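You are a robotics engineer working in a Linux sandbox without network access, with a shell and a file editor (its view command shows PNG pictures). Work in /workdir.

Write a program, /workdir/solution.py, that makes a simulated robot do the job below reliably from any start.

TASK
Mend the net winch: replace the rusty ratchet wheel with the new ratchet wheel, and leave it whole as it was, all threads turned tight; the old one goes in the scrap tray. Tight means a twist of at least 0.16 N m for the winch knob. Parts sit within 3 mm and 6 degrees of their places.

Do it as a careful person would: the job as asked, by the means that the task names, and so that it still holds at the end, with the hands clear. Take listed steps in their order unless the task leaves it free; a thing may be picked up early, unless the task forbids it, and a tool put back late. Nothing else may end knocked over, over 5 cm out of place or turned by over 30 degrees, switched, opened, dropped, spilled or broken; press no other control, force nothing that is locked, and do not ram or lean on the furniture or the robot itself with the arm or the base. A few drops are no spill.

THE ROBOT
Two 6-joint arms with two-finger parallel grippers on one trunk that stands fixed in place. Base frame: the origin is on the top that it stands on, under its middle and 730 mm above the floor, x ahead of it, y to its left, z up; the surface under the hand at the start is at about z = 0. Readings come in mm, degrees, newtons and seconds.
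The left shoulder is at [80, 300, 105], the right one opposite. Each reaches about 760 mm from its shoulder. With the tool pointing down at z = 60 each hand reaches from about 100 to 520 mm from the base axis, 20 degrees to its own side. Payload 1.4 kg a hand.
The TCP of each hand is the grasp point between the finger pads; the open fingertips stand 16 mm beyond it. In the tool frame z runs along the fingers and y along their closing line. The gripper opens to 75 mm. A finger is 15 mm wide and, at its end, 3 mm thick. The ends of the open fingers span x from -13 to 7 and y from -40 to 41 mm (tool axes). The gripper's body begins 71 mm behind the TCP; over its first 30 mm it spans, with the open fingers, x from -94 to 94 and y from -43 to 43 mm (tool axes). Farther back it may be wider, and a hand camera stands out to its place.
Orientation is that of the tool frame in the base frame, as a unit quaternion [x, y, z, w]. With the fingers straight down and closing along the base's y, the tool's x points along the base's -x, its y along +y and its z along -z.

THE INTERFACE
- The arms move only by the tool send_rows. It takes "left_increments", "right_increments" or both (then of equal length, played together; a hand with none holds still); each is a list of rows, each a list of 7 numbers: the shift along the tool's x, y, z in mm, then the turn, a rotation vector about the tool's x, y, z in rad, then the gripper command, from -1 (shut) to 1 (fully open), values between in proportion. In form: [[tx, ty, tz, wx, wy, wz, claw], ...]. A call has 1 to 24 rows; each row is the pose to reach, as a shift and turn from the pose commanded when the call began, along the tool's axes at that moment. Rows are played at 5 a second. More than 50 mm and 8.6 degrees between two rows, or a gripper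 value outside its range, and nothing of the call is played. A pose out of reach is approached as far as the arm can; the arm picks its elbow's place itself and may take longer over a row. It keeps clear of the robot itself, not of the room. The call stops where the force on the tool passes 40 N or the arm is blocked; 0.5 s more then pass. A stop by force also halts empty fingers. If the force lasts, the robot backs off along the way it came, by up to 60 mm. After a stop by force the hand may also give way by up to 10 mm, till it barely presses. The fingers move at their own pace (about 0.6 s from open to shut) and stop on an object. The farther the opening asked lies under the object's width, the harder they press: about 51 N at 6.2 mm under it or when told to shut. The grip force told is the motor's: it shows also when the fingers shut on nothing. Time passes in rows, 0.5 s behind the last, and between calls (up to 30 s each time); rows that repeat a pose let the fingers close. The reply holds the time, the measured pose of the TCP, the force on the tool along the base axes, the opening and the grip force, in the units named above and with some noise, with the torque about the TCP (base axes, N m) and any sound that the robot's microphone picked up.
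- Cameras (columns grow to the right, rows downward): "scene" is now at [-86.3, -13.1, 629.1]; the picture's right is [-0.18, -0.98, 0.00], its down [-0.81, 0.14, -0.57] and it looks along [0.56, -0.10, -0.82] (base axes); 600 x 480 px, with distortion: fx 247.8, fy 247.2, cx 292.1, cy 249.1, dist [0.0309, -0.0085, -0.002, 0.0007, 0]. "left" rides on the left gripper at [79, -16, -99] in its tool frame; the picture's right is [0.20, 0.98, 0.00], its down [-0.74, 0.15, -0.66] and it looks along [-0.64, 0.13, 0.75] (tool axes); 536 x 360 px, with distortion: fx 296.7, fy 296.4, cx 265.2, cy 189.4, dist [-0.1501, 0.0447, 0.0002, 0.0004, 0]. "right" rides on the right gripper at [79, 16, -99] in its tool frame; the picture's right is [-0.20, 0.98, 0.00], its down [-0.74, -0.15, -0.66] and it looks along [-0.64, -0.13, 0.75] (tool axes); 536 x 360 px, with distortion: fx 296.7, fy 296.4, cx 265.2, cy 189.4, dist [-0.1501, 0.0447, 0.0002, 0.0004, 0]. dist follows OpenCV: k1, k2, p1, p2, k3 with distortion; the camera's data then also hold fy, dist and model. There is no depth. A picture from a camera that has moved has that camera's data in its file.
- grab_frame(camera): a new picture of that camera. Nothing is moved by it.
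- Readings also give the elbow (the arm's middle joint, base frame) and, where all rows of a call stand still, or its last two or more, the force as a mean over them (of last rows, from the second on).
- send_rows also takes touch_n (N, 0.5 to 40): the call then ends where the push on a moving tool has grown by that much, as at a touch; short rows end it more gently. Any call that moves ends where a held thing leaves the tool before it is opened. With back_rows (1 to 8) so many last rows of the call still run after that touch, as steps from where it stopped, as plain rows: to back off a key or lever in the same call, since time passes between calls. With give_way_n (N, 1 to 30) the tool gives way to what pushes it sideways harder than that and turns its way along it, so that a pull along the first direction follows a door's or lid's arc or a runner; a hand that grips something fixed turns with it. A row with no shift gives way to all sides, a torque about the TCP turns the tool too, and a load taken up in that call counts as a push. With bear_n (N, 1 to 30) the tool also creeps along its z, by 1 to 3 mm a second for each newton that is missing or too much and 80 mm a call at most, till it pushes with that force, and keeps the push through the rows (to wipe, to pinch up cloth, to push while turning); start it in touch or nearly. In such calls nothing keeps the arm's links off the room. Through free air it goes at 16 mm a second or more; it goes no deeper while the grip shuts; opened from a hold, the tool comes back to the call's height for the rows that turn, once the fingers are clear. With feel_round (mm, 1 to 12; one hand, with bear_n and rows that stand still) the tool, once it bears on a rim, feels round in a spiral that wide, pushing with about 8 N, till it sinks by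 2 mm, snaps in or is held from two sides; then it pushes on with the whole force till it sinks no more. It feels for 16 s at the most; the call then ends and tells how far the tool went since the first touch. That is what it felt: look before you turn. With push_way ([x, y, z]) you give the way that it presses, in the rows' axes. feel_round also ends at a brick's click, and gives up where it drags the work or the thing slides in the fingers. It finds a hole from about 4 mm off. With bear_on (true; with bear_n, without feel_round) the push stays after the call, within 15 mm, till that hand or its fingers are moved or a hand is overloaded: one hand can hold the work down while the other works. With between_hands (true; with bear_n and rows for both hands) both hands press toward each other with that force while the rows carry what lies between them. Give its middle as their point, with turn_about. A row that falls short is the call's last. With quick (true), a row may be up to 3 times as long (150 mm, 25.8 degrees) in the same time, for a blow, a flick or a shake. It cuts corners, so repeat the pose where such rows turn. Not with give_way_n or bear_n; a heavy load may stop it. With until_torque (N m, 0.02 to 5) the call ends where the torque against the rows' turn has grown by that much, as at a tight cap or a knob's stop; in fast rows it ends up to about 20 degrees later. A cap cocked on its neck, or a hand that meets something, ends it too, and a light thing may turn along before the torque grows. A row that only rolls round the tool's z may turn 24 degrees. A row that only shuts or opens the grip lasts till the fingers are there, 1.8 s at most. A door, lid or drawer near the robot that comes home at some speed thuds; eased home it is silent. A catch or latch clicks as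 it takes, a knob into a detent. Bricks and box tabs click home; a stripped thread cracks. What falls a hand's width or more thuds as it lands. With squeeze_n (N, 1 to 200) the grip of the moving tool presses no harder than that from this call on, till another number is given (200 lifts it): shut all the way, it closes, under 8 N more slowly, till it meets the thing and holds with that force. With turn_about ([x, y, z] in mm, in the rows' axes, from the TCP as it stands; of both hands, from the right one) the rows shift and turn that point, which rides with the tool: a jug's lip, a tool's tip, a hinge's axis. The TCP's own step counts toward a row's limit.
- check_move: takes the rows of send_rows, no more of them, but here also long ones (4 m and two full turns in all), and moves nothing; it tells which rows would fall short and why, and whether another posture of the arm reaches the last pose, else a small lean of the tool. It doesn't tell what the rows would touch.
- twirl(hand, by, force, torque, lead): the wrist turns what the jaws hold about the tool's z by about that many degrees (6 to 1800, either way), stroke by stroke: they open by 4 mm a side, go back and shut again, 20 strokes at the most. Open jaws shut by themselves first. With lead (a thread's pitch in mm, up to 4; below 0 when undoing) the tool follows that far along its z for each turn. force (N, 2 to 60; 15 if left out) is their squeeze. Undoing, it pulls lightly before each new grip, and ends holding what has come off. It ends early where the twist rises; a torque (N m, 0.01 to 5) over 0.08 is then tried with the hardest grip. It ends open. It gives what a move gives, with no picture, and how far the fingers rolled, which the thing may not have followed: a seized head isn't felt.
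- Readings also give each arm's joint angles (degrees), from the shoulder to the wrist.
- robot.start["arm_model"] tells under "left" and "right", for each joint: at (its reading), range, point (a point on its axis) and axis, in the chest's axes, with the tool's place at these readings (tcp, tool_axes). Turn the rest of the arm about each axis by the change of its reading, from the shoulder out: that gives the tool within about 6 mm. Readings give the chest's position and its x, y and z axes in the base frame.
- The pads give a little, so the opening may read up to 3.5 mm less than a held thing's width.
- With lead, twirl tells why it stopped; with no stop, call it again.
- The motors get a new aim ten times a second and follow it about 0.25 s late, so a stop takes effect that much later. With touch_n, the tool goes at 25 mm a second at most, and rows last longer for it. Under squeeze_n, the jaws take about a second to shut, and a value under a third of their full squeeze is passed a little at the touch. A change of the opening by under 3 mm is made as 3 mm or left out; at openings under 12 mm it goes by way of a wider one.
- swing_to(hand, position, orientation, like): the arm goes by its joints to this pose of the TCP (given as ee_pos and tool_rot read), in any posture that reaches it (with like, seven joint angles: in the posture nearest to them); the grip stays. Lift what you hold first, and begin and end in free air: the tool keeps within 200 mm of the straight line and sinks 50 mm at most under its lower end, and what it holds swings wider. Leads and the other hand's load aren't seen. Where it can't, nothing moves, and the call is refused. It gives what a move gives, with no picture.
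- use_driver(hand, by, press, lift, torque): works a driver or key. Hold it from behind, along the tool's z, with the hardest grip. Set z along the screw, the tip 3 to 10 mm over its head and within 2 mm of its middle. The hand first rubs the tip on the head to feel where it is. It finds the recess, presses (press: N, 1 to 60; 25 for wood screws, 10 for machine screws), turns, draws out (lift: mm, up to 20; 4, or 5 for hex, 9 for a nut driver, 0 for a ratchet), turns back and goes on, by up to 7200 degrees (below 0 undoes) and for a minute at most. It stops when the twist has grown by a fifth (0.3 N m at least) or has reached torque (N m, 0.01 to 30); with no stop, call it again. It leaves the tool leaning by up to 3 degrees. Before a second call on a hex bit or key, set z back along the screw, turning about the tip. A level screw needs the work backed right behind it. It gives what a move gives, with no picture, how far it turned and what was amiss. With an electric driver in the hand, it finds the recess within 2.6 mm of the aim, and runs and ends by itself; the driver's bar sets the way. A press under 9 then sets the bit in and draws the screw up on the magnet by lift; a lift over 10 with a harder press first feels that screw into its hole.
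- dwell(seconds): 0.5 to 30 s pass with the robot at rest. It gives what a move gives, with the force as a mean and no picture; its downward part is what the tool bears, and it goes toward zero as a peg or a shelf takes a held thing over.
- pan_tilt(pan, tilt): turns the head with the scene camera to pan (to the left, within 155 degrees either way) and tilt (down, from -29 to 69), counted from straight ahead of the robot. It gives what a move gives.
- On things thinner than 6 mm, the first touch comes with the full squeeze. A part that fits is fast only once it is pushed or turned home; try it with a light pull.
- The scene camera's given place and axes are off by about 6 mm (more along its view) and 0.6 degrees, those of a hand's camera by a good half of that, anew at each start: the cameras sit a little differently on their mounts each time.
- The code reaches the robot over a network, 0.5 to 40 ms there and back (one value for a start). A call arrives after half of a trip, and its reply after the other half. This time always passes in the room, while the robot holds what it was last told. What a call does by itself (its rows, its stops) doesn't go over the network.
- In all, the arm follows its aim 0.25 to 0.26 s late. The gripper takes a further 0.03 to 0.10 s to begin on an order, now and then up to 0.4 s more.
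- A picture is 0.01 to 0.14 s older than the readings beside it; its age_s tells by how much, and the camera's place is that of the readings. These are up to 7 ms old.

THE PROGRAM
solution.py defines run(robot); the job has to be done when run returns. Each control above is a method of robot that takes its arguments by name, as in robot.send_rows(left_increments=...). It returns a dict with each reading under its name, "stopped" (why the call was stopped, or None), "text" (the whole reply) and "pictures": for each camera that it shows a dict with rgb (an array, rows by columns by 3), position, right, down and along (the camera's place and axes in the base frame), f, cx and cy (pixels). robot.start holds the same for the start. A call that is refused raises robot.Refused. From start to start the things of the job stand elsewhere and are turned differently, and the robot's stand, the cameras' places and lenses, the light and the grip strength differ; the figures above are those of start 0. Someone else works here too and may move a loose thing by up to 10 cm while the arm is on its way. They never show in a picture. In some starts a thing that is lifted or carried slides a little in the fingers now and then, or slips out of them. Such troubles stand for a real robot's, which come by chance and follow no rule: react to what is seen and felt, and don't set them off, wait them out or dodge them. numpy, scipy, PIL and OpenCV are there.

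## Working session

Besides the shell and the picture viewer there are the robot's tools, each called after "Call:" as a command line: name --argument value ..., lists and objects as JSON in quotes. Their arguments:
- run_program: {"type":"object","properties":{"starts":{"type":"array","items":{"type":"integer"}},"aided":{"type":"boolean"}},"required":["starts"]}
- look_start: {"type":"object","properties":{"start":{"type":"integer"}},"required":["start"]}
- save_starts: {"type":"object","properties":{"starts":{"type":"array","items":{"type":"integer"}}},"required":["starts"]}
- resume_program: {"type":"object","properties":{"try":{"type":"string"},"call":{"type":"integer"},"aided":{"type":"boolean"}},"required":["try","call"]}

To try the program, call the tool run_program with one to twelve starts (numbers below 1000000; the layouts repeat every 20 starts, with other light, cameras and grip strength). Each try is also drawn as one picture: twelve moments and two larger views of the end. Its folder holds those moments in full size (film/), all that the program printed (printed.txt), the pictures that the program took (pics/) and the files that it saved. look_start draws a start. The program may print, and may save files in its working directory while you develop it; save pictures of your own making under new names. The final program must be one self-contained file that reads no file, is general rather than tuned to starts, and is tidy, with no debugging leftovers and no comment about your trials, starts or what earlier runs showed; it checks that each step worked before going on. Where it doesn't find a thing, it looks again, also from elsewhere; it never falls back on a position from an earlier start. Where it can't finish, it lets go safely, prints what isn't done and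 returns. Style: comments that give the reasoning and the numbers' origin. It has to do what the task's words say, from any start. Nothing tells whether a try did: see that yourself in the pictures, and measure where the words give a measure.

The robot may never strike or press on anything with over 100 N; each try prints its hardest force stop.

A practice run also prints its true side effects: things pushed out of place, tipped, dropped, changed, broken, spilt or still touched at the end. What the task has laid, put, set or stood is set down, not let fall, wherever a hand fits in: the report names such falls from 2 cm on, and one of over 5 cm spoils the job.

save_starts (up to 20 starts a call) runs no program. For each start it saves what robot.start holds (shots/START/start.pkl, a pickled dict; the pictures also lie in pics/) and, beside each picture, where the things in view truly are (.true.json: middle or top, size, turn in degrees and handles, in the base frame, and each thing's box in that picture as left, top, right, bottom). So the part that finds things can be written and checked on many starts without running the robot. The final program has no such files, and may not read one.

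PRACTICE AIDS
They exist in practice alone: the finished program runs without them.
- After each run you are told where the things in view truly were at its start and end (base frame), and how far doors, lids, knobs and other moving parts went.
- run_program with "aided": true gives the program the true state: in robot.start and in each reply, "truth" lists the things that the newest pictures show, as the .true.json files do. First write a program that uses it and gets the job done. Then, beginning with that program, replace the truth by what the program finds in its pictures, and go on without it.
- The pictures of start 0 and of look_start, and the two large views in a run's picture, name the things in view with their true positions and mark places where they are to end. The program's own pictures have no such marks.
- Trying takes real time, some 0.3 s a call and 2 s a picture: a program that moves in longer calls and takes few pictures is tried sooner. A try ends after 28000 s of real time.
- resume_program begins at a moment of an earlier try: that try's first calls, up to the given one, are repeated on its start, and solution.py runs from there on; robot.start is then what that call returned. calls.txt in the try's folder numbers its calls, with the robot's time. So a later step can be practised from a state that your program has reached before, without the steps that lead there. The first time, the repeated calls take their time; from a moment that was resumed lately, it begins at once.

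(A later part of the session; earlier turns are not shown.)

```bash
cd /workdir && cat src/5_*.py
```

```text
# ---------------------------------------------------------------- where things are

SEEN = 0.25  # support from which a fit is trusted: right ones get 0.3 to 0.8, wrong ones under 0.15
STEP = 4.0  # of the overhead map
MAP = np.stack(np.meshgrid(np.arange(60, 540, STEP), np.arange(-560, 460, STEP), [0.0], indexing='ij'), -1)[:, :, 0]


def mean_over(values, shown, inner, outer):
    """Mean of a map's values over a ring round each cell, and the share of that ring that shows."""
    steps = np.arange(-int(outer / STEP), int(outer / STEP) + 1) * STEP
    radius = np.hypot(*np.meshgrid(steps, steps))
    ring = ((radius >= inner) & (radius <= outer)).astype(float)
    total, count = (cv2.filter2D(x * shown.astype(float), -1, ring, borderType=cv2.BORDER_CONSTANT) for x in (values, 1))
    return total / np.maximum(count, 1), np.abs(count) / ring.sum()


class Bench:
    """The hands and the things. The scene camera tells roughly where a thing is, the hand cameras exactly."""

    def __init__(self, robot):
        self.robot = robot
        self.hands = Hand(robot, 'left'), Hand(robot, 'right')
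        self.table = Body([Prism(rect(-300, 1200, -1200, 1200), -20, 0, 'wood', weight=0)], Pose())
        self.board = Body([Prism(rect(-150, 150, -330, 330), BOARD_TOP - 0.1, BOARD_TOP, 'board')], Pose())
        self.plate = Part('winch', plate_shape(), 90, 360)
        self.tray = Part('scrap tray', tray_shape(), 62, 90)
        # Tilts of 25 degrees and more keep the gripper's body off the shaft's top while it holds a low part.
        wheel = dict(radius=40, period=90, seat=35, width=21, low=9.5, depth=6, tilts=(27, 33, 38), weight=2.0)
        self.old = Part('rusty wheel', wheel_shape('rust', 'rust'), centre=(0, 0, 5), **wheel)
        self.new = Part('new wheel', wheel_shape('steel', 'bright'), centre=(0, 0, 5), **wheel)
        self.drum = Part('drum', drum_shape(), 27.5, 360, seat=41, bore=17, width=54, low=22, depth=13,
                         tilts=(36, 42, 30), weight=5.4, centre=(8, 0, 45))
        self.crank = Part('crank', crank_shape(), 23, 360, seat=54.3)
        self.knob = Part('knob', knob_shape(), 17.5, 0, seat=115, width=35, low=4.5, depth=5,
                         tilts=(12, 18, 24, 30), weight=0.2, centre=(0, 0, 7))
        self.parts = self.plate, self.tray, self.old, self.new, self.drum, self.crank, self.knob

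    def known(self):
        return [part for part in self.parts if part.place]

    def other(self, hand):
        return self.hands[hand is self.hands[0]]

    def riding(self, pose):
        """The parts that move with a pose."""
        return [part for part in self.known() if pose in part.pose.chain()]

    def scene(self):
        return [self.table, self.board, *self.known(), *[b for hand in self.hands for b in (hand.body, *hand.links())]]

    def in_tray(self, p):
        return self.tray.place and np.all(np.abs((p - self.tray.at()) @ self.tray.pose.R)[:2] < 45)

    def floor(self, p):
        """Height of what lies under a point: the board, the tray's floor or the table."""
        if self.in_tray(p):
            return self.tray.at()[2] + TRAY_FLOOR
        return BOARD_TOP if self.inset(p) > 0 else 0.0

    def inset(self, p):
        """How far points lie inside the board's outline."""
        return ([150, 330] - np.abs((p - self.board.at()) @ self.board.pose.R)[..., :2]).min(-1)

    def in_reach(self, p):
        """Whether points lie on the board or close by. Behind it stands a leaflet with pictures of the parts."""
        return (self.inset(p) > -70) & (p[..., 0] < self.board.at()[0] + 165)

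    def seat(self, part, yaw=0.0, z=None):
        """Note that a part is on the winch, at that yaw from the plate's; in its seat unless a height is given."""
        part.pose.parent, part.place = (self.drum if part is self.crank else self.plate).pose, 'winch'
        part.pose.p, part.pose.R = (part.seat if z is None else z) * UP, rz(yaw)

    def seated(self, part):
        return part.place == 'winch' and part is not self.knob and abs(part.pose.p[2] - part.seat) < 3

    def keyed(self):
        """The parts on the winch whose turn counts: the new wheel, and the drum with its crank."""
        return [part for part in (self.new, self.drum) if part.place == 'winch']

    def askew(self):
        """Degrees by which each of those is turned from how it belongs."""
        return np.array([wrap(part.yaw() - self.plate.yaw(), part.period) for part in self.keyed()])

    def stand(self, part, p, yaw):
        """Note that a part stands loose at p."""
        part.place = None
        z = 0.0 if part is self.plate else self.floor(p)
        part.pose.p, part.pose.R, part.pose.parent, part.place = np.r_[p[:2], z], rz(yaw), None, 'loose'

    # ------------------------------------------------------------ the scene camera

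    def overview(self):
        pic = self.robot.grab_frame(camera='scene')['pictures']['scene']
        return View(pic, camera_pose(pic))

    def find_board(self, view):
        self.board.pose.p, best = np.array([310.0, -60, 0]), (0, None, 0)
        shifts, scene = square(240, 5), [self.table, self.board]
        shifts = shifts[np.abs(shifts[:, 0]) <= 90]
        for yaw in range(-12, 13, 2):
            self.board.pose.R = rz(yaw)
            scores = search(view, [self.board], scene, shifts, px=12, width=2.5)
            best = max(best, (scores.max(), scores.argmax(), yaw), key=lambda b: b[0])
        self.board.pose.p, self.board.pose.R = self.board.pose.p + shifts[best[1]], rz(best[2])
        sets, _ = fit([(view, self.board)], self.scene(), {self.board.pose: doubt((20, 20, 0.01), (0.01, 0.01, 5))})
        return support(sets, self.board) > SEEN

    def suspects(self, view, part):
        """Up to three places, the likeliest first, where a blob of the part's colour and size is to be seen."""
        X = MAP + (BOARD_TOP + min(part.points[:, 2].max() / 2, 15)) * UP
        uv, rays = view.project(X), (X - view.eye()).reshape(-1, 3)
        logs = np.log(view.sample(uv) + 10)
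        chroma = logs - logs.mean(-1, keepdims=True)
        others = [body for body in self.scene()[2:] if body not in self.riding(part.pose)]
        hidden = (cast(others, view.eye(), unit(rays))[1] >= 0).reshape(X.shape[:2])
        shown = view.inside(uv) & ~cv2.dilate(hidden.astype(np.uint8), np.ones((5, 5))).astype(bool)
        inset = self.inset(X)
        board = np.median(logs[shown & (inset > 15)], axis=0)
        # Hues are taken against the board's, which cancels the colour cast.
        chroma -= board - board.mean()
        if part is self.plate:
            like = chroma[..., 2] - chroma[..., 0] > 0.3
        elif part is self.tray:
            like = chroma[..., 0] - chroma[..., 1] > 0.7
        else:
            # Neither board nor wood, nor the blend of the two along the board's edge.
            wood = np.median(chroma[shown & (inset < -10) & (inset > -40)], axis=0)
            blend = np.where(inset > 8, 0, np.clip(chroma @ wood / (wood @ wood), np.where(inset < -8, 0.7, 0), 1.4))
            odd = np.linalg.norm(chroma - blend[..., None] * wood, axis=-1)
            shade = np.where(inset > 8, np.abs((logs - board).mean(-1)), 0)
            like = np.clip((np.hypot(odd, 0.12 * shade) - 0.025) / 0.03, 0, 1)
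        inside, share = mean_over(like, shown, 0, 0.9 * part.radius)
        score = (inside - 0.7 * mean_over(like, shown, 1.3 * part.radius, 1.7 * part.radius)[0]) * share ** 0.3
        score[~self.in_reach(X)] = 0
        places = []
        while len(places) < 3 and score.max() > 0.25:
            places.append(MAP[np.unravel_index(score.argmax(), score.shape)])
            score[apart(MAP, places[-1]) < 2 * part.radius] = 0
        return places

    def scan(self, view, part, reach, yaws):
        """Shift and turn a loose part to where its edges match the picture best."""
        bodies, scene, start, best = self.riding(part.pose), self.scene(), part.pose.R, (-1, None, None)
        pixel = np.linalg.norm(part.at() - view.eye()) / view.f
        step = max(1.2 * pixel, reach / 30)
        shifts = square(reach, step)
        shifts = shifts[self.in_reach(part.at() + shifts) | (np.abs(shifts).sum(1) == 0)]
        for yaw in yaws:
            part.pose.R = rz(yaw) @ start
            scores = search(view, bodies, scene, shifts, px=5, width=max(1.5, 0.7 * step / pixel))
            best = max(best, (scores.max(), shifts[scores.argmax()], part.pose.R), key=lambda b: b[0])
        part.pose.p, part.pose.R = part.pose.p + best[1], best[2]

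    def spot(self, view, part, not_at=()):
        """Find a loose part in a picture of the scene camera: by its colour, then by its edges."""
        before, part.place = (part.pose.p, part.pose.R), None
        for place in self.suspects(view, part):
            if any(apart(place, p) < 25 for p in not_at):
                continue
            self.stand(part, place, part.yaw())
            self.scan(view, part, part.radius, [0])
            if part.period:
                self.scan(view, part, 6, np.arange(0, part.period, 4))
            bodies, free = self.riding(part.pose), {part.pose: doubt((8, 8, 0.01), (0.01, 0.01, 8))}
            sets, _ = fit([(view, body) for body in bodies], self.scene(), free, reaches=(5, 4, 3))
            if support(sets, *bodies) > SEEN and self.in_reach(part.at()):
                return True
        (part.pose.p, part.pose.R), part.place = before, None
        return False

    def survey(self):
        """Find the board, the winch and the tray; the head turns if they are not all in view."""
        for part in (self.old, self.drum, self.crank, self.knob):
            self.seat(part)
        for pan in (None, 0, 20, -20):
            if pan is not None:
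                self.robot.pan_tilt(pan=pan, tilt=56)
            view = self.overview()
            if self.find_board(view) and self.spot(view, self.plate) and self.spot(view, self.tray):
                self.spot(view, self.new)  # an arm may hide it for now
                return
        raise Trouble('the winch, its board or the tray is not to be seen')

    # ------------------------------------------------------------ the hand cameras

    def align(self, hand, view, covariance):
        """Turn the hand's estimate about its camera till the winch lies roughly where the picture has it."""
        eye, axes = view.pose.world()
        to = self.plate.at() + 60 * UP - eye
        J = np.c_[np.eye(3), np.cross(np.eye(3), eye + to - hand.tool.p).T]
        reach = np.clip(3 * np.sqrt(np.trace(J @ covariance @ J.T)), 6, 60)
        shifts = square(reach, 1.5) @ axes.T
        shift = shifts[search(view, self.riding(self.plate.pose), self.scene(), shifts).argmax()]
        turn = rotvec(np.cross(unit(to + shift), unit(to)))
        hand.tool.p, hand.tool.R = eye + turn @ (hand.tool.p - eye), turn @ hand.tool.R

    def slide(self, hand, view):
        """Shift and turn the load between the pads to where its edges match best."""
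        pose, best = hand.load.pose, (-1, None, None)
        shifts, start = square(16, 1.0)[:, [0, 2, 1]], pose.R
        for turn in np.radians(np.arange(-15, 16, 5)):
            pose.R = rotvec([0, turn, 0]) @ start
            scores = search(view, self.riding(hand.tool), self.scene(), shifts @ hand.tool.R.T, width=2)
            best = max(best, (scores.max(), shifts[scores.argmax()], pose.R), key=lambda b: b[0])
        pose.p, pose.R = pose.p + best[1], best[2]

    def freedom(self, part):
        """How far a part may be from where it is thought to be."""
        if part is self.plate:
            return doubt((0.7, 0.7, 0.01), (0.01, 0.01, 0.5))  # it stands loose and is easily nudged
        if part.place == 'hand':
            return doubt((2.5, 0.7, 2.5), (1.5, 3, 1.5))
        if part is self.crank:
            return doubt((0.4, 0.4, 0.15), (0.2, 0.2, 0.001))  # the drum is round: its yaw is the crank's
        if part.place == 'winch':
            return doubt((0.4, 0.4, 0.15 if self.seated(part) else 2), (0.2, 0.2, 3))  # the play of bores and squares
        return doubt((10, 10, 0.3), (0.1, 0.1, 10))

    def look(self, *hands, seek=None):
        """Fit the models to new pictures of those hands' cameras, and return the parts that were seen.

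        It corrects the hands' poses, the winch if it is in view, the hands' loads and the part sought.
        """
        views = {hand: hand.picture() for hand in hands}
        free = {hand.tool: hand.before_look() for hand in hands}
        marks = self.plate.at() + np.outer([60, 100 if self.drum.place == 'winch' else 60], UP)
        facing = [hand for hand, view in views.items() if view.inside(view.project(marks), 20).any()
                  and np.linalg.norm(marks[0] - view.eye()) < 420]  # farther off, its edges blur together
        heads = [self.plate] * bool(facing) + [hand.load for hand in hands if hand.load]
        if seek and seek.place == 'loose' and seek not in heads:
            heads.append(seek)
        groups = {head: self.riding(head.pose) for head in heads}
        parts = [part for group in groups.values() for part in group]
        free.update({part.pose: self.freedom(part) for part in parts})
        before = {pose: (pose.p, pose.R) for pose in free}
        expected = dict(before)
        for part in parts:
            if part.place == 'winch':
                z = part.seat if self.seated(part) else part.pose.p[2]
                expected[part.pose] = z * UP, rz(heading(part.pose.R[:, 0]))
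        targets = [(view, part) for hand, view in views.items() for part in parts
                   if hand in facing or part not in groups.get(self.plate, ())]
        for hand in facing:
            self.align(hand, views[hand], free[hand.tool])
        missing = [head for head in heads if head is seek]
        # What is not found near its place is sought as far off as someone may have moved it.
        for reach in (25, 115):
            for head in missing:
                head.pose.p, head.pose.R = before[head.pose]
                if head.place == 'hand':
                    holder = next(hand for hand in hands if hand.load is head)
                    self.slide(holder, views[holder])
                else:
                    self.sweep(views[facing[0] if head is self.plate else hands[0]], head, reach)
                    free[head.pose] = doubt((10, 10, 0.01 if head is self.plate else 0.3), (0.01, 0.01, 10))
                expected[head.pose] = head.pose.p, head.pose.R
            rough = missing or min(hand.looks for hand in hands) < 2
            sets, after = fit(targets, self.scene(), free, (12, 8, 5, 3) if rough else (7, 4, 3), expected)
            # It takes more to believe that the whole winch has moved.
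            missing = [head for head in heads
                       if support(sets, *groups[head]) < SEEN * (1.4 if head is self.plate and reach > 50 else 1)]
            if not missing:
                break
        for pose in (part.pose for head in missing for part in groups[head]):
            pose.p, pose.R = before[pose]
        for hand in hands:
            if any(head not in missing and head.place != 'hand' for head in heads):
                hand.after_look(after[hand.tool])
            hand.update()
        return {part for head in heads if head not in missing for part in groups[head] if support(sets, part) > SEEN * 0.8}

    def sweep(self, view, part, reach):
        """Search a hand camera's picture for a loose part within that reach, and find how it is turned."""
        yaw, wheel = part.yaw(), part in (self.old, self.new)
        self.scan(view, part, reach, (0, 7.5, 15) if wheel else [0])
        if wheel:
            # The teeth look the same every 22.5 degrees; once they are matched, the hub alone decides.
            self.scan(view, part, 4, np.arange(-10, 11, 2.5))
            fit([(view, part)], self.scene(), {part.pose: doubt((5, 5, 2), (1, 1, 5))}, reaches=(5, 3))
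            self.scan(view, part, 0, np.arange(0, 90, 22.5))
        elif part.period:
            near = reach < 50 or part is self.plate
            self.scan(view, part, 4, np.arange(-30, 31, 5) if near else np.arange(0, part.period, 5))
        self.stand(part, part.at(), yaw + wrap(part.yaw() - yaw, part.period or 360))

    def look_at_turns(self, hand):
        """A look at the winch after its parts may have been turned by up to 10 degrees."""
        self.look(hand)
        for part in self.keyed():
            self.scan(hand.view, part, 0, np.arange(-10, 11, 2))
        return self.look(hand)

    def on_shaft(self, hand, part):
        """Whether a part that was let fall hangs on the shaft; if so, its height and yaw are noted."""
        last, yaw, part.place = part.at(), part.yaw() - self.plate.yaw(), None
        self.look(hand)
        view, best, heights = hand.view, (-1, 0, 0), np.arange(part.seat, SHAFT_TOP)
        for turn in np.arange(-45, 46, 3) if part.period else [0]:
            self.seat(part, yaw + turn)
            scores = search(view, self.riding(part.pose), self.scene(), np.outer(heights - part.seat, UP))
            best = max(best, (scores.max(), yaw + turn, heights[scores.argmax()]))
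        self.seat(part, *best[1:])
        if part in self.look(hand):
            return True
        self.stand(part, last, yaw + self.plate.yaw())
        return False
```

```bash
cd /workdir && cat src/6_*.py
```

```text
# ---------------------------------------------------------------- choosing grips, places and ways

FREE_AT = 124.0  # height of the knob's foot where its thread ends; above that it only rests on the shaft
CLEAR = SHAFT_TOP + 12  # a part whose foot is this high is off the shaft, for all errors of the arm


class Room:
    """The free space of one hand as things stand. Every point of a thing counts as the top of a column."""

    def __init__(self, bench, hand, ignore=(), alone=False):
        self.hand, self.board = hand, bench.board
        carried, other = bench.riding(hand.tool), bench.other(hand)
        bases = [h.kin.points[0] * [1, 1, 0] + 35 * ahead(a) + 130 * UP for h in bench.hands for a in range(0, 360, 20)]
        self.tops = np.vstack([part.cloud() for part in bench.known() if part not in (*carried, *ignore)] + bases)
        self.arm = None if alone else other.balls(other.q)
        self.load = np.zeros((0, 4))
        for part in carried:
            p, R = part.pose.world()
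            foot = np.vstack([part.points[::2] * [1, 1, 0], 0 * UP]) @ R.T + p
            self.load = np.vstack([self.load, np.c_[(foot - hand.tool.p) @ hand.tool.R, np.full(len(foot), 3.0)]])

    def clearance(self, q):
        centres, radii = self.hand.balls(q, self.load)
        z = centres[:, 2]
        gap = np.hypot(cdist(centres[:, :2], self.tops[:, :2]), np.maximum(z[:, None] - self.tops[:, 2], 0)).min(1)
        # The leaflet leans back from 30 mm behind the board. The board's height is sure, so it gets 12 mm credit.
        behind = ((centres - self.board.at()) @ self.board.pose.R)[:, 0]
        wall = 650 - np.abs(centres - self.board.at())[:, 1]  # a wall may be that near beside the board's middle
        gap = np.minimum.reduce([gap, 180 + z / 4 - behind, wall, z - BOARD_TOP + 12])
        if self.arm:
            gap = np.minimum(gap, (cdist(centres, self.arm[0]) - self.arm[1]).min(1) - 10)
        return (gap - radii).min()

    def admits(self, tip, R, gap=4.0, margin=5.0):
        """Whether a pose is in reach and that far from everything."""
        q = self.hand.solve(tip, R, margin=margin)
        return q is not None and self.clearance(q) >= gap

    def detours(self, q):
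        """That posture, and others above it and drawn back from it, turned towards an easy one if need be."""
        hand = self.hand
        p, R, _ = hand.true_pose(q)
        tip, found = p + R @ TIP, [q]
        bearing = hand.bearing(tip)
        # Heading straight out is easiest on the joints; only an empty hand may change its tilt.
        easy = rz(wrap(bearing + 90 - heading(R[:, 1]))) @ R if hand.load else pointing(bearing, 42)
        steps = (40, 0), (90, 0), (145, 0), (15, 70), (50, 70), (110, 70), (30, 140), (-60, 90)
        for via in [tip + up * UP - back * ahead(bearing) for up, back in steps] + [tip - 60 * R[:, 2]]:
            if via[2] < 240 and hand.distance(via) > 130:
                postures = (hand.solve(via, R @ rotvec(share * logrot(R.T @ easy)), q) for share in (0, 0.3, 0.6, 1))
                found += islice((posture for posture in postures if posture is not None), 1)
        return found

    def rows_between(self, a, b):
        """Rows that the step between two postures takes, at 200 mm and 38 degrees a second."""
        (p0, R0, _), (p1, R1, _) = self.hand.kin.forward(a), self.hand.kin.forward(b)
        return max(np.linalg.norm(p1 - p0) / 40, np.degrees(np.linalg.norm(logrot(R0.T @ R1))) / 7.5, np.abs(b - a).max() / 14)

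    def way_to(self, goal, onward=()):
        """The shortest joint path by such detours that keeps 20 mm from everything, less near its ends; or None.

        The robot must also allow the postures that are to follow.
        """
        hand, start = self.hand, self.hand.q
        ends = [(hand.kin.forward(q)[0], self.clearance(q)) for q in (start, goal)]

        def free(q):
            p = hand.kin.forward(q)[0]
            return self.clearance(q) >= min(20, *[gap - 3 + 0.1 * np.linalg.norm(p - end) for end, gap in ends])

        lasts = self.detours(goal)
        routes = [(start, a, b, goal) for a in self.detours(start) for b in lasts]
        timed = [([self.rows_between(a, b) for a, b in zip(route, route[1:])], route) for route in routes]
        refusals = 0
        for rows, route in sorted(timed, key=lambda t: sum(t[0])):
            fine = [q for n, a, b in zip(rows, route, route[1:]) if n > 1e-6 for q in np.linspace(a, b, 2 * int(n + 1) + 1)[1:]]
            if refusals < 6 and all(map(free, fine)):
                if hand.allows([*fine[1::2], goal, *onward]):
                    return fine[1::2] or [goal]
                refusals += 1
        return None


class Grip:
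    """A way to hold a part: the hand, the tool's heading from the part's yaw, the tool's tilt, and the
    height that the arm must have to spare above the shaft, in case the part slides down in the fingers."""

    def __init__(self, hand, part, offset, tilt, spare=6.0):
        self.hand, self.part, self.offset, self.tilt, self.spare = hand, part, offset, tilt, spare
        # From this far back the fingertips are above the part, wherever someone may have pushed it.
        self.standoff = 110 if part.place == 'loose' and part.weight > 3 else 65 if part.period else 40

    def pose(self, foot, yaw, back=0.0):
        """Fingertip place and tool axes for the part standing there, or so far back along the fingers."""
        t, R = np.radians(self.tilt), pointing(yaw + self.offset, self.tilt)
        height = self.part.low + 6.5 * np.sin(t)  # the fingertips are 13 mm wide
        return foot + height * UP + self.part.depth * np.tan(t) * ahead(yaw + self.offset) - back * R[:, 2], R

    def natural(self, p):
        """The part's yaw at which the tool heads straight away from its shoulder."""
        return self.hand.bearing(p) - self.offset

    def yaw_on_top(self, shaft, yaw):
        """The yaw nearest to the seat's at which the arm can hold the part above the shaft, or None."""
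        if self.hand.solve(*self.pose(shaft + (self.part.seat + 25) * UP, yaw), margin=5) is not None:
            for share in (0, 0.35, 0.7, 1):
                top = yaw + share * wrap(self.natural(shaft) - yaw)
                if self.hand.solve(*self.pose(shaft + (CLEAR + self.spare) * UP, top)) is not None:
                    return top
        return None

    def swing(self, room, shaft):
        """For the knob: how far the hand can turn it to either side of its natural yaw; 0 if under 65 degrees."""
        for half in (100, 90, 80, 72, 65):
            if all(room.admits(*self.pose(shaft + (FREE_AT + 1) * UP, self.natural(shaft) + side * half), margin=3)
                   for side in (-1, 1)):
                return half
        return 0


class Planner:
    def __init__(self, bench):
        self.bench = bench
        self.setbacks = []  # the hands that have failed at the present step: the other one gets its turn

    def at_winch(self, hand):
        """The room for work on the winch: the grips are made to pass its parts, and the other hand makes way."""
        return Room(self.bench, hand, self.bench.riding(self.bench.plate.pose), alone=True)

    def stroke(self, grip):
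        """Half the turn of a stroke on the knob; a grip that just had its 65 degrees surely has 55."""
        return max(grip.swing(self.at_winch(grip.hand), self.bench.plate.at()), 55)

    def seat_yaws(self, grip):
        """The part's yaw in its seat and above the shaft, if that grip can put it on or take it off; or None."""
        part, plate, room = grip.part, self.bench.plate, self.at_winch(grip.hand)
        shaft, natural = plate.at(), grip.natural(plate.at())
        if not part.period:
            yaws = [natural] * bool(grip.swing(room, shaft))
        elif part.place == 'winch':
            yaws = [part.yaw()]
        else:
            yaws = sorted(plate.yaw() + np.arange(0, 360, part.period), key=lambda yaw: abs(wrap(yaw - natural)))[:2]
        for yaw in yaws:
            top = grip.yaw_on_top(shaft, yaw)
            backs = 0, grip.standoff if part.place == 'winch' else 40
            if top is not None and all(room.admits(*grip.pose(shaft + part.seat * UP, yaw, back), margin=3)
                                       for back in backs):
                return yaw, top
        return None

    def grips(self, part, goal):
        """The grips that can take the part from where it is to the winch, the tray or aside; the easiest first."""
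        bench, foot, options = self.bench, part.at(), []
        end = (bench.tray if goal == 'tray' else bench.plate).at()
        # Only to shift it, a flat part may also be taken steeply, which reaches closer to the shoulder.
        shifting = part.place == 'loose' and goal == 'aside' and part is not bench.drum
        tilts = (*part.tilts, 10, 0) if shifting else part.tilts
        for hand in bench.hands:
            straight = hand.bearing(foot) - part.yaw()
            # Wheels by the flats of the hub; the drum with the crank pointing out between the fingers.
            offsets = {90: np.arange(0, 360, 90), 360: np.arange(-36, 37, 12), 0: straight + np.arange(-90, 91, 30)}
            for offset in offsets[part.period]:
                for rank, tilt in enumerate(tilts):
                    cost = abs(wrap(offset - straight)) / 40 + rank / 2 + (hand.distance(foot) + hand.distance(end)) / 100
                    cost += (part.period == 360 and abs(offset) > 30) + 3 * self.setbacks.count(hand)
                    if abs(wrap(offset - straight)) < 115:
                        options.append((cost, Grip(hand, part, offset, tilt, spare=20)))
                        options.append((cost + 1.5, Grip(hand, part, offset, tilt)))
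        for _, grip in sorted(options, key=lambda option: option[0]):
            hand = grip.hand
            if 'winch' in (part.place, goal) and self.seat_yaws(grip) is None:
                continue
            if goal == 'tray' and hand.solve(*grip.pose(end + 60 * UP, grip.natural(end))) is None:
                continue
            room = Room(bench, hand, bench.riding(part.pose), alone=True)
            if part.place == 'winch' or all(room.admits(*grip.pose(foot, part.yaw(), back))
                                            for back in np.linspace(grip.standoff, 0, 3)):
                yield grip

    def stands(self, grip, places):
        """Those of the places, each with a yaw, at which the hand can set its load down, let go and come back."""
        hand, room, empty = grip.hand, *(Room(self.bench, grip.hand, alone=True) for _ in range(2))
        empty.load = empty.load[:0]
        options = [(k + turn ** 2 / 150, k, turn) for k in range(len(places)) for turn in range(-90, 91, 30)]
        for _, k, turn in sorted(options):
            yaw = grip.natural(places[k]) + turn
            tip, R = hand.carrying_to(places[k], yaw)
            if (all(room.admits(tip + up * UP, R, gap=7) for up in (0, 45))
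                    and all(empty.admits(tip - back * R[:, 2], R, gap=7) for back in (0, 60))):
                yield places[k], yaw

    def free_places(self, grip):
        """Places on the board for a part, best first: far from all else, and out of the hands' ways to the winch."""
        bench, shaft = self.bench, self.bench.plate.at()
        places = square(320, 20) @ bench.board.pose.R.T + bench.board.at() + BOARD_TOP * UP
        places = places[bench.inset(places) > grip.part.radius + 12]
        gap = cdist(places[:, :2], Room(bench, grip.hand).tops[:, :2]).min(1) - grip.part.radius
        lanes = np.vstack([np.linspace(hand.kin.points[0], p, 25) for hand in bench.hands for p in (shaft, bench.tray.at())
                           if p is shaft or hand.side == 'left'])
        lane = cdist(places[:, :2], lanes[:, :2]).min(1)
        cost = (apart(places, shaft) + 2 * np.abs(grip.hand.distance(places) - 350)
                + 4 * np.maximum(90 - gap, 0) + 4 * np.maximum(140 - lane, 0))
        if grip.part is bench.knob:
            cost += 3 * np.maximum(places[:, 1] - shaft[1], 0)  # the left side is kept for the drum
        return [places[k] for k in np.argsort(cost) if gap[k] > 30 and not bench.in_tray(places[k])][:40]
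```

```bash
cd /workdir && sed -n 1,300p src/7_*.py
```

```text
# ---------------------------------------------------------------- the job

PITCH = 1.5  # of the knob's thread, from how the knob rises in the pictures
TIGHT = 0.3  # N m to aim for: about what the knob takes to undo, and safely over the 0.16 asked
ASKEW = 3.5  # the 6 degrees allowed, less what a picture may be wrong by


class Job:
    def __init__(self, robot):
        self.bench = Bench(robot)
        self.planner, self.grip = Planner(self.bench), None

    # ------------------------------------------------------------ getting about

    def travel(self, hand, tip, R, onward=()):
        """Go round all things to a pose, if the robot allows it and the poses that are to follow."""
        goals = [hand.solve(*pose, margin=1) for pose in ((tip, R), *onward)]
        for _ in range(3):
            path = None if any(q is None for q in goals) else Room(self.bench, hand).way_to(goals[0], goals[1:])
            if path is None:
                raise NoWay(f'the {hand.side} hand has no free way to {np.round(tip)}')
            arrived = hand.follow(path)
            hand.check_hold()
            if arrived:
                return
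        raise Trouble(f'the {hand.side} hand keeps being stopped on its way')

    def travel_to_any(self, hand, poses):
        """Go to the first of the poses that is 25 mm from everything and has a way; False if there is none."""
        room = Room(self.bench, hand)
        for tip, R in poses:
            if room.admits(tip, R, gap=25):
                if np.linalg.norm(hand.tip() - tip) < 15 and np.linalg.norm(logrot(R @ hand.tool.R.T)) < 0.15:
                    return True
                with suppress(NoWay):
                    self.travel(hand, tip, R)
                    return True
        return False

    def retire(self, hand):
        """Draw a hand back and outward, where it is out of the other's way and hides little of the board."""
        foot, yaws = hand.kin.points[0] * [1, 1, 0], hand.mirror * np.array([-25, -12, 0, -40])
        poses = [(foot + out * ahead(yaw) + 160 * UP, pointing(yaw, 15)) for out in (240, 280) for yaw in yaws]
        if not self.travel_to_any(hand, poses):
            raise Trouble(f'the {hand.side} hand cannot draw back')

    def watch(self, hand, p, distance=150):
        """Bring an empty hand to where its camera sees a point from the side, and across the other's view."""
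        other, bearing, options = self.bench.other(hand), hand.bearing(p), []
        across = heading(other.tool.R[:, 1]) if other.load else bearing
        for turn in (0, -20, 20, -40, 40, -60, 60):
            # A steep tool sees the point from 60 mm nearer, which helps close to the shoulder.
            for further, tilt in ((0, 25), (35, 25), (70, 25), (-60, 5)):
                cost = abs(turn) + abs(further) + max(abs(wrap(bearing + turn - across, 180)) - 35, 0) * 2
                tip = p * [1, 1, 0] - (distance + further) * ahead(bearing + turn) + 150 * UP
                if hand.distance(tip) > 140:
                    options.append((cost, (tip, pointing(bearing + turn, tilt))))
        return self.travel_to_any(hand, [pose for _, pose in sorted(options, key=lambda option: option[0])])

    def watcher(self, p, distance):
        """The nearest empty hand that can watch a point, brought there; or None."""
        for hand in sorted(self.bench.hands, key=lambda hand: hand.distance(p)):
            if hand.load is None:
                self.retire(self.bench.other(hand))
                if self.watch(hand, p, distance):
                    return hand
        return None

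    def get_bearings(self, hand):
        """Before a hand first comes near anything, it learns from the winch how its readings err."""
        plate = self.bench.plate
        for distance in (150, 170, 130, 190):
            if hand.looks or self.watch(hand, plate.at(), distance) and plate in self.bench.look(hand):
                return
            self.find(plate)
        raise Trouble(f'the {hand.side} hand does not see the winch')

    def find(self, part, not_at=()):
        """Look for a loose part all over the bench: from above with the arms drawn back, then from the hands."""
        bench, last = self.bench, part.at()
        for hand in bench.hands:
            self.retire(hand)
        if bench.spot(bench.overview(), part, not_at):
            return
        for p in [last, *(bench.board.at() + bench.board.pose.R @ [x, y, 0] for y in (-220, 0, 220) for x in (-70, 70))]:
            bench.stand(part, p, part.yaw())
            hand = self.watcher(p, 90)
            if hand and part in bench.look(hand, seek=part):
                return
        part.place = None
        raise Trouble(f'the {part.name} is nowhere to be seen')

    # ------------------------------------------------------------ taking and setting down

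    def reach_for(self, part, goal):
        """Bring a hand close before a part, for the best grip that the robot has a way to."""
        for grip in self.planner.grips(part, goal):
            self.retire(self.bench.other(grip.hand))
            self.get_bearings(grip.hand)
            before, there = (grip.pose(part.at(), part.yaw(), back) for back in (grip.standoff, 0))
            with suppress(NoWay):
                self.travel(grip.hand, *before, onward=[there])
                self.grip = grip
                return grip
        raise NoWay(f'no hand can take the {part.name} where it is')

    def approach(self, part, goal):
        """Reach for a part, choosing the grip anew till a look from close by bears it out."""
        bench, not_at = self.bench, []
        for _ in range(8):
            if part.place is None:
                self.find(part, not_at)
            grip = self.reach_for(part, goal)
            p, yaw = part.at(), part.yaw()
            if part not in bench.look(grip.hand, seek=part):
                if part.place == 'winch':
                    raise Slipped(f'the {part.name} is not to be seen on the winch')
                not_at, part.place = [*not_at, p], None
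            elif apart(part.at(), p) < 20 and abs(wrap(part.yaw() - yaw)) < 10:
                return grip
        raise Trouble(f'the {part.name} cannot be approached')

    def take(self, part, goal):
        """Grip a part where it stands; returns the grip once the fingers' opening shows that they hold it."""
        for _ in range(4):
            grip = self.approach(part, goal)
            hand, p, yaw = grip.hand, part.at(), part.yaw()
            hand.move(grip.pose(p, yaw, back=35 if part.period else 20), pace=18)
            if part in self.bench.look(hand, seek=part) and apart(part.at(), p) < 8 and abs(wrap(part.yaw() - yaw)) < 10:
                tip, R = grip.pose(part.at(), part.yaw())
                hand.move((tip, R), pace=12)
                for _ in range(3):
                    if np.linalg.norm(hand.tip() - tip) > 1.6:
                        hand.nudge(tip, R)
                hand.shut()
                if abs(hand.opening - part.width) < 3:
                    return grip
            self.let_go(hand)
        raise Trouble(f'the fingers do not get hold of the {part.name}')

    def hold(self, grip, yaw):
        """Note that the part now goes with the hand: the pads have centred it and squared it up."""
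        hand, part = grip.hand, grip.part
        part.pose.ride_on(hand.tool)
        part.pose.R = grip.pose(part.at(), yaw)[1].T @ rz(yaw)
        part.pose.p[1], part.place, hand.load = 0, 'hand', part

    def let_go(self, hand):
        """Open the fingers without letting the arm spring, and draw them back."""
        part, hand.load = hand.load, None
        if part:
            part.pose.ride_on(None)
            part.place = 'loose'
        hand.relax(claw=1.0)
        tip, R = hand.tip(), hand.tool.R
        for back in (60, 45, 30, 20, 12):
            if hand.solve(tip - back * R[:, 2], R, hand.q, margin=0.5) is not None:
                hand.move((tip - back * R[:, 2], R), pace=20)
                return

    def lower(self, hand, p, yaw):
        """Lower the load till its foot rests at about p; aiming 8 mm deeper presses with some 3 N. Returns its height."""
        for deeper in (8, 16):
            hand.move(hand.carrying_to(p - deeper * UP, yaw), pace=7, free=False)
            hand.check_hold()
            if hand.load.at()[2] > p[2] - deeper + 4:
                break
        return hand.load.at()[2]

    def bring_over(self, grip, places, height):
        """Carry the load to that height over the first place where it can be stood; returns the place and yaw."""
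        hand = grip.hand
        for p, yaw in islice(self.planner.stands(grip, places), 15):
            with suppress(NoWay):
                self.travel(hand, *hand.carrying_to(p + height * UP, yaw), onward=[hand.carrying_to(p, yaw)])
                return p, yaw
        raise Trouble(f'there is no room to set the {grip.part.name} down')

    def bring_to_tray(self, grip):
        """Carry the load to just over the tray's rim, once a look from close by shows the tray there."""
        bench, hand, tray = self.bench, grip.hand, self.bench.tray
        for _ in range(5):
            p, yaw = self.bring_over(grip, [tray.at() + TRAY_FLOOR * UP], 45)
            if tray not in bench.look(hand, seek=tray):
                self.find(tray)
            elif apart(tray.at(), p) < 30:
                p = tray.at() + TRAY_FLOOR * UP
                hand.move(hand.carrying_to(p + 32 * UP, yaw))
                return p, yaw
        raise Trouble('the tray cannot be approached')

    def set_down(self, grip, goal):
        """Carry the load to the tray or to a free place on the board, and stand it there."""
        bench, hand, part = self.bench, grip.hand, grip.part
        p, yaw = self.bring_to_tray(grip) if goal == 'tray' else self.bring_over(grip, self.planner.free_places(grip), 20)
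        self.lower(hand, p, yaw)
        p = part.at()
        self.let_go(hand)
        bench.stand(part, p, yaw)
        if part not in bench.look(hand, seek=part) or goal == 'tray' and not bench.in_tray(part.at()):
            raise Slipped(f'the {part.name} does not stand where it was put')

    # ------------------------------------------------------------ off the shaft and onto it

    def draw_off(self, grip, yaw, top):
        """Slide the held part up the shaft, and go on only when the picture shows it clear of it."""
        hand, part, shaft = grip.hand, grip.part, self.bench.plate.at()
        z = part.at()[2]
        stops = [(z + 25, yaw), (z + 70, top), (CLEAR, top)] if abs(top - yaw) > 1 else [(CLEAR, top)]
        hand.move(*[hand.carrying_to(shaft + z * UP, yaw) for z, yaw in stops], pace=12, free=False)
        for _ in range(4):
            hand.check_hold()
            if part not in self.bench.look(hand):
                raise Trouble(f'the {part.name} is not to be seen in the hand')
            if part.at()[2] - part.radius * np.sin(np.radians(lean_of(part.pose.world()[1]))) > SHAFT_TOP + 6:
                return
            self.raise_load(hand, CLEAR + 4)
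        raise Trouble(f'the {part.name} does not come off the shaft')

    def raise_load(self, hand, z):
        """Lift the load upright to that height; at the end of the arm's reach, leaning the tool outward gains more."""
        p = np.r_[hand.load.at()[:2], z]
        tip, R = hand.carrying_to(p, hand.load.yaw())
        for lean in (0, 4, 8, 12):
            turn = rotvec(np.radians(lean) * np.cross(ahead(hand.bearing(p)), UP))
            pose = p + turn @ (tip - p) + hand.load.radius * np.sin(np.radians(lean)) * UP, turn @ R
            if hand.solve(*pose, hand.q, margin=1) is not None:
                return hand.move(pose, pace=8, free=False)
        raise Trouble(f'the {hand.side} hand cannot lift the {hand.load.name} any higher')

    def off_centre(self, part):
        """Level step from the mouth of a held part's bore to the shaft's axis."""
        p, R = part.pose.world()
        return (self.bench.plate.at() - p - part.bore * R[:, 2]) * [1, 1, 0]

    def thread_on(self, grip, yaw):
        """Bring the held part's bore over the shaft by sight, and feel it in."""
        bench, hand, part = self.bench, grip.hand, grip.part
        other, touch = bench.other(hand), SHAFT_TOP - part.bore
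        # The knob only goes as far as its thread; the others may catch again on the shoulder below that.
        deep = FREE_AT + 4 if part is bench.knob else SHOULDER - part.bore - 7

        def pose(z, aside=0.0):
            return hand.carrying_to(bench.plate.at() + z * UP + aside, yaw)

        def look():
            hand.check_hold()
            for distance in (None, 120, 180, 150):
                if distance is None or self.watch(other, bench.plate.at(), distance):
                    if {bench.plate, part} <= bench.look(hand, other):
                        return
            raise Trouble(f'the {part.name} and the shaft are not both to be seen')

        def rub():
            """Press lightly and go round in a widening spiral; True once the part sinks."""
            look()
            z = part.at()[2]
            spiral = [pose(z - 8, (0.3 + 0.8 * t) * ahead(360 * t)) for t in np.linspace(0, 3, 37)]
            for first in range(0, 36, 12):
                hand.move(*spiral[first:first + 13], free=False)
                if part.at()[2] < max(z - 3, deep):
                    return True
            return False

        self.travel(hand, *pose(CLEAR + 4))
        self.watch(other, bench.plate.at())
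        look()
        for _ in range(6):
            if np.linalg.norm(self.off_centre(part)) > 3:
                hand.move(pose(max(part.at()[2], touch + 5)), pace=8)
            hand.move(pose(touch + 3), pace=5)
            look()
            for _ in range(4):
                if np.linalg.norm(self.off_centre(part)) > 0.35:
                    hand.nudge(*pose(min(part.at()[2], touch + 3)), part.pose.p + part.bore * part.pose.R[:, 2], 0.4)
            # Steps of 12 mm press with 7 N at the most, too little to tilt the part in the fingers.
            while (z := part.at()[2]) > deep:
                hand.move(pose(z - 12), pace=3, free=False)
                hand.check_hold()
                if part.at()[2] > max(z - 4, deep) and not rub():
                    break
            else:
                return self.retire(other)
            hand.move(pose(touch + 6), free=False)
        raise Trouble(f'the {part.name} does not go on the shaft')

    def slide_home(self, grip, yaw):
        """Run a wheel or the drum down the shaft to its seat."""
        bench, hand, part = self.bench, grip.hand, grip.part
        hand.move(hand.carrying_to(bench.plate.at() + (part.seat + 20) * UP, yaw), pace=8, free=False)
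        hand.check_hold()
        bench.look(hand)
        fitting = yaw + wrap(bench.new.yaw() - yaw, 90) if part is bench.drum else yaw
        # The drum's square socket has 3 degrees of play on the hub; off by more, it stops 15 mm short.
        seat = bench.plate.at() + part.seat * UP
        for turn in (0, 3, -3, 6, -6, 10, -10):
            hand.move(hand.carrying_to(seat + 19 * UP, fitting + turn), free=False)
            if self.lower(hand, seat, fitting + turn) < part.seat + 4:
                break
        else:
```

```bash
cd /workdir && sed -n 301,600p src/7_*.py
```

```text
            raise Trouble(f'the {part.name} does not go down to its seat')
        yaw = part.yaw()
        self.let_go(hand)
        bench.seat(part, yaw - bench.plate.yaw())
        if part not in bench.look_at_turns(hand):
            raise Slipped(f'the {part.name} is not to be seen in its seat')
        self.square_up(part)

    def in_line(self):
        """Whether wheel and crank sit square to the plate; what the play between them leaves cannot be turned out."""
        askew = self.bench.askew()
        return np.abs(askew).max() < ASKEW or abs(askew.mean()) < 1.5

    def square_up(self, part):
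        """Turn the wheel, or the drum and with it wheel and crank, till they are in line with the plate."""
        bench = self.bench
        for _ in range(5):
            if self.in_line():
                return
            grip = self.take(part, 'winch')
            turn = -bench.askew().mean()
            grip.hand.move(grip.pose(part.at(), part.yaw() + turn), pace=4, free=False)
            self.let_go(grip.hand)
            for each in bench.keyed():
                bench.seat(each, each.yaw() + turn - bench.plate.yaw())
            bench.look_at_turns(grip.hand)
        raise Trouble(f'the {part.name} stays askew')

    # ------------------------------------------------------------ the knob

    def turning(self, grip, start, end, z, rise=0.0, step=15.0, hop=0.0):
        """Joint path that turns the fingers about the shaft, between yaws counted from the natural one."""
        hand, shaft, path = grip.hand, self.bench.plate.at(), [grip.hand.q]
        for share in np.linspace(0, 1, int(abs(end - start) / step) + 2):
            height = z + share * rise + hop * min(1, 5 * share, 5 * (1 - share))
            pose = grip.pose(shaft + height * UP, grip.natural(shaft) + start + share * (end - start))
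            path.append(hand.solve(*pose, path[-1] if share else None, margin=0))
            if path[-1] is None:
                raise Trouble(f'the {hand.side} hand cannot turn the knob')
        return path[2:]

    def fingers_yaw(self, grip):
        return wrap(heading(grip.hand.tool.R[:, 1]) - 90 - grip.hand.bearing(self.bench.plate.at()))

    def regrip(self, grip, yaw):
        """Rows that open the fingers, swing them round the knob to that yaw, and shut them.

        The soft arm strays in a brisk swing, so the fingers go high and wide, lest they drag the crank along.
        """
        hand, wide, z = grip.hand, claw_for(62), self.bench.knob.at()[2] + 0.5
        aims = hand.lead(self.turning(grip, self.fingers_yaw(grip), yaw, z, step=20, hop=max(FREE_AT - z, 0)))
        return [hand.aim, *aims, aims[-1], aims[-1]], [wide] * (len(aims) + 2) + [claw_for(self.bench.knob.width - 7)]

    def stroke(self, grip, start, end, press=0.0):
        """Take a new grip on the knob at one yaw and turn it briskly to the other."""
        hand, knob = grip.hand, self.bench.knob
        aims, claws = self.regrip(grip, start)
        z = knob.at()[2]
        rise = min(PITCH * (end - start) / 360, max(FREE_AT - z, 0))
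        path = self.turning(grip, start, end, z, rise)
        turn = hand.lead(path, -press * UP, aims[-1]) + hand.lead(path[-1:], 0 * UP, path[-1])
        hand.send(aims + turn, claws + claws[-1:] * len(turn), quick=True)
        self.check_knob(hand)
        knob.pose.p = knob.pose.p + rise * UP

    def check_knob(self, hand):
        if abs(hand.opening - self.bench.knob.width) > 3:
            raise Slipped('the knob is not between the fingers')

    def knob_height(self, hand):
        if self.bench.knob not in self.bench.look(hand):
            raise Slipped('the knob is not to be seen on the shaft')
        return self.bench.knob.at()[2]

    def unscrew(self, grip):
        """Undo the knob till a light pull lifts it."""
        hand, knob, half = grip.hand, grip.part, self.planner.stroke(grip)
        hand.follow(self.turning(grip, self.fingers_yaw(grip), 45, knob.at()[2], step=6), free=False)
        for count in range(1, 30):
            # The last stroke ends at the natural yaw, where the arm has the height to lift the knob.
            last = (FREE_AT - knob.at()[2]) * 360 / PITCH < half
            self.stroke(grip, -half, 0 if last else half)
            if count % 4 == 0:
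                self.knob_height(hand)
            if last:
                # A pull of 4 N lifts a free knob by 9 mm and a held one by under 1 mm.
                tip, R = hand.tip(), hand.tool.R
                hand.move((tip + 10 * UP, R), pace=6, free=False)
                if hand.tip()[2] > tip[2] + 5:
                    knob.pose.p = knob.pose.p + (hand.tip()[2] - tip[2]) * UP
                    return
                hand.move((tip, R), free=False)
        raise Trouble('the knob does not come off its thread')

    def screw_on(self, grip):
        """Run the knob down its thread briskly to within a turn of the crank, then slowly till it is tight."""
        bench, hand, knob = self.bench, grip.hand, grip.part
        z, half = knob.at()[2], self.planner.stroke(grip)
        for count in range(1, 30):
            spare = (z - knob.seat - 0.8) * 360 / PITCH
            if spare < 60:
                break
            self.stroke(grip, half, half - min(2 * half, spare), press=3 * (z > FREE_AT - 1.5))
            z = knob.at()[2]
            if count % 3 == 0 or z < knob.seat + 2:
                z = self.knob_height(hand)
        else:
            raise Trouble('the knob does not take the thread')
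        if not self.in_line():
            self.let_go(hand)
            self.square_up(bench.drum)
            grip = self.take(knob, 'winch')
        self.tighten(grip)
        self.let_go(grip.hand)
        self.watch(grip.hand, bench.plate.at())
        if self.knob_height(grip.hand) > knob.seat + 1.5:
            raise Trouble('the knob jams before it is down')

    def tighten(self, grip):
        """Turn the knob on in steps, ever smaller as its twist rises: by 0.013 N m a degree once it bears."""
        hand, knob, twists, rise = grip.hand, grip.part, [], 0.1
        half = self.planner.stroke(grip)
        for _ in range(8):
            hand.send(*self.regrip(grip, half), quick=True)
            yaw = half
            while yaw > 5 - half:
                step = min(14 if rise < 0.07 else 6 if rise < 0.15 else 2.5, yaw + half)
                hand.follow(self.turning(grip, yaw, yaw - step, knob.at()[2], step=7.5), free=False)
                self.check_knob(hand)
                # What the wrist shows while the knob runs free is its own friction.
                twists.append(hand.torque[2])
                yaw, rise = yaw - step, twists[-1] - min(np.percentile(twists, 25), 0.2)
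                if rise > TIGHT:
                    return
        raise Trouble('the knob does not get tight')

    # ------------------------------------------------------------ the whole job

    def take_off(self, grip):
        """Bring a part that the hand has gripped on the winch up and clear of the shaft."""
        part, shaft = grip.part, self.bench.plate.at()
        if part is self.bench.knob:
            self.unscrew(grip)
        yaw = part.yaw() if part.period else grip.natural(shaft)
        top = grip.yaw_on_top(shaft, yaw)
        self.hold(grip, yaw)
        self.draw_off(grip, yaw, grip.natural(shaft) if top is None else top)

    def put_on(self, grip):
        """Fit the part that the hand holds to the winch."""
        bench, hand, part = self.bench, grip.hand, grip.part
        yaws = self.planner.seat_yaws(grip) or self.planner.seat_yaws(Grip(hand, part, grip.offset, grip.tilt))
        if yaws is None:
            raise Trouble(f'the {part.name} cannot be brought to the shaft in this grip')
        yaw, top = yaws
        self.thread_on(grip, top)
        if part is bench.knob:
            z = self.lower(hand, bench.plate.at() + FREE_AT * UP, top)
            self.let_go(hand)
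            bench.seat(part, z=z)
            self.screw_on(self.take(part, 'winch'))  # the best grip for turning need not be the one for fetching
        else:
            self.slide_home(grip, yaw)

    def carry(self, part, goal):
        """Take a part from where it is to the winch, to the tray, or aside."""
        try:
            grip = self.take(part, goal)
        except NoWay:
            if part.place != 'loose' or goal == 'aside':
                raise
            self.carry(part, 'aside')  # to a handier place first
            grip = self.take(part, goal)
        if part.place == 'loose':
            yaw = part.yaw()
            self.hold(grip, yaw)
            grip.hand.move(grip.hand.carrying_to(part.at() + 25 * UP, yaw), pace=12)
            grip.hand.check_hold()
        elif goal != 'winch':
            self.take_off(grip)
        elif part is self.bench.knob:
            return self.screw_on(grip)
        else:
            yaw = part.yaw() + wrap(self.bench.plate.yaw() - part.yaw(), part.period)
            self.hold(grip, part.yaw())
            return self.slide_home(grip, yaw)
        return self.put_on(grip) if goal == 'winch' else self.set_down(grip, goal)

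    def free_hands(self):
        """Set down what a hand still holds, on the shaft if it is threaded on it, and draw back."""
        for hand in self.bench.hands:
            part, shaft = hand.load, self.bench.plate.at()
            try:
                hand.check_hold()
                if part and apart(part.at(), shaft) < 5 and part.at()[2] + part.bore < SHAFT_TOP - 3:
                    self.lower(hand, shaft + part.seat * UP, part.yaw())
                elif part:
                    if apart(part.at(), shaft) < 50 and part.at()[2] < CLEAR - 4:
                        self.raise_load(hand, CLEAR)
                    self.set_down(self.grip, 'aside')
            except Slipped:
                pass
            except Trouble:
                self.sink(hand)
            if hand.claw < 1:
                self.let_go(hand)

    def sink(self, hand):
        """The last resort with a load: away from the shaft, then straight down till it bears on something."""
        part, shaft = hand.load, self.bench.plate.at()
        try:
            if part and apart(part.at(), shaft) < 90 and part.at()[2] > SHAFT_TOP:
                hand.move((hand.tip() - 130 * ahead(hand.bearing(shaft)), hand.tool.R), pace=12, free=False)
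            while part and part.at()[2] > 0:
                z = part.at()[2]
                hand.move((hand.tip() - 15 * UP, hand.tool.R), pace=8, free=False)
                if part.at()[2] > z - 7:
                    break
        except Trouble as trouble:
            print(f'The {part.name} cannot be set down properly: {trouble}')

    def locate(self, part):
        """After a mishap: see whether the part is on the shaft, or else where it stands."""
        bench, not_at = self.bench, []
        if apart(part.at(), bench.plate.at()) < 30:
            hand = self.watcher(bench.plate.at(), 150)
            if hand and bench.on_shaft(hand, part):
                return
        for _ in range(3):
            if part.place:
                bench.stand(part, part.at(), part.yaw())
                hand = self.watcher(part.at(), 90)
                if hand is None or part in bench.look(hand, seek=part):
                    return
                not_at.append(part.at())
            self.find(part, not_at)
        raise Trouble(f'the {part.name} does not stand upright anywhere')

    def achieve(self, part, goal):
        """One step of the job, begun anew from where the part is after a slip or any other trouble."""
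        self.planner.setbacks, self.grip = [], None
        for attempts_left in range(7, -1, -1):
            try:
                return self.carry(part, goal)
            except Trouble as trouble:
                if not attempts_left:
                    raise
                print(f'Trying again: {trouble}')
                if self.grip and not isinstance(trouble, Slipped):
                    self.planner.setbacks.append(self.grip.hand)
            self.free_hands()
            self.locate(part)
            if part.place == 'loose' and (goal == 'aside' or goal == 'tray' and self.bench.in_tray(part.at())):
                return None

    def work(self, to_do):
        bench = self.bench
        bench.survey()
        for part, goal in ((bench.knob, 'aside'), (bench.drum, 'aside'), (bench.old, 'tray'),
                           (bench.new, 'winch'), (bench.drum, 'winch'), (bench.knob, 'winch')):
            self.achieve(part, goal)
            to_do.pop(0)


def run(robot):
    job = Job(robot)
    to_do = ['take the knob off', 'take the drum and crank off', 'put the rusty wheel in the tray',
             'fit the new wheel', 'put the drum and crank back', 'screw the knob on tight']
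    try:
        job.work(to_do)
    except (Trouble, robot.Refused) as trouble:
        print(f'Stopped: {trouble}')
    try:
        job.free_hands()
        for hand in job.bench.hands:
            job.retire(hand)
    except (Trouble, robot.Refused) as trouble:
        print(f'The hands are not clear: {trouble}')
    print('Not done: ' + ', '.join(to_do) if to_do else 'The winch is mended.')
```

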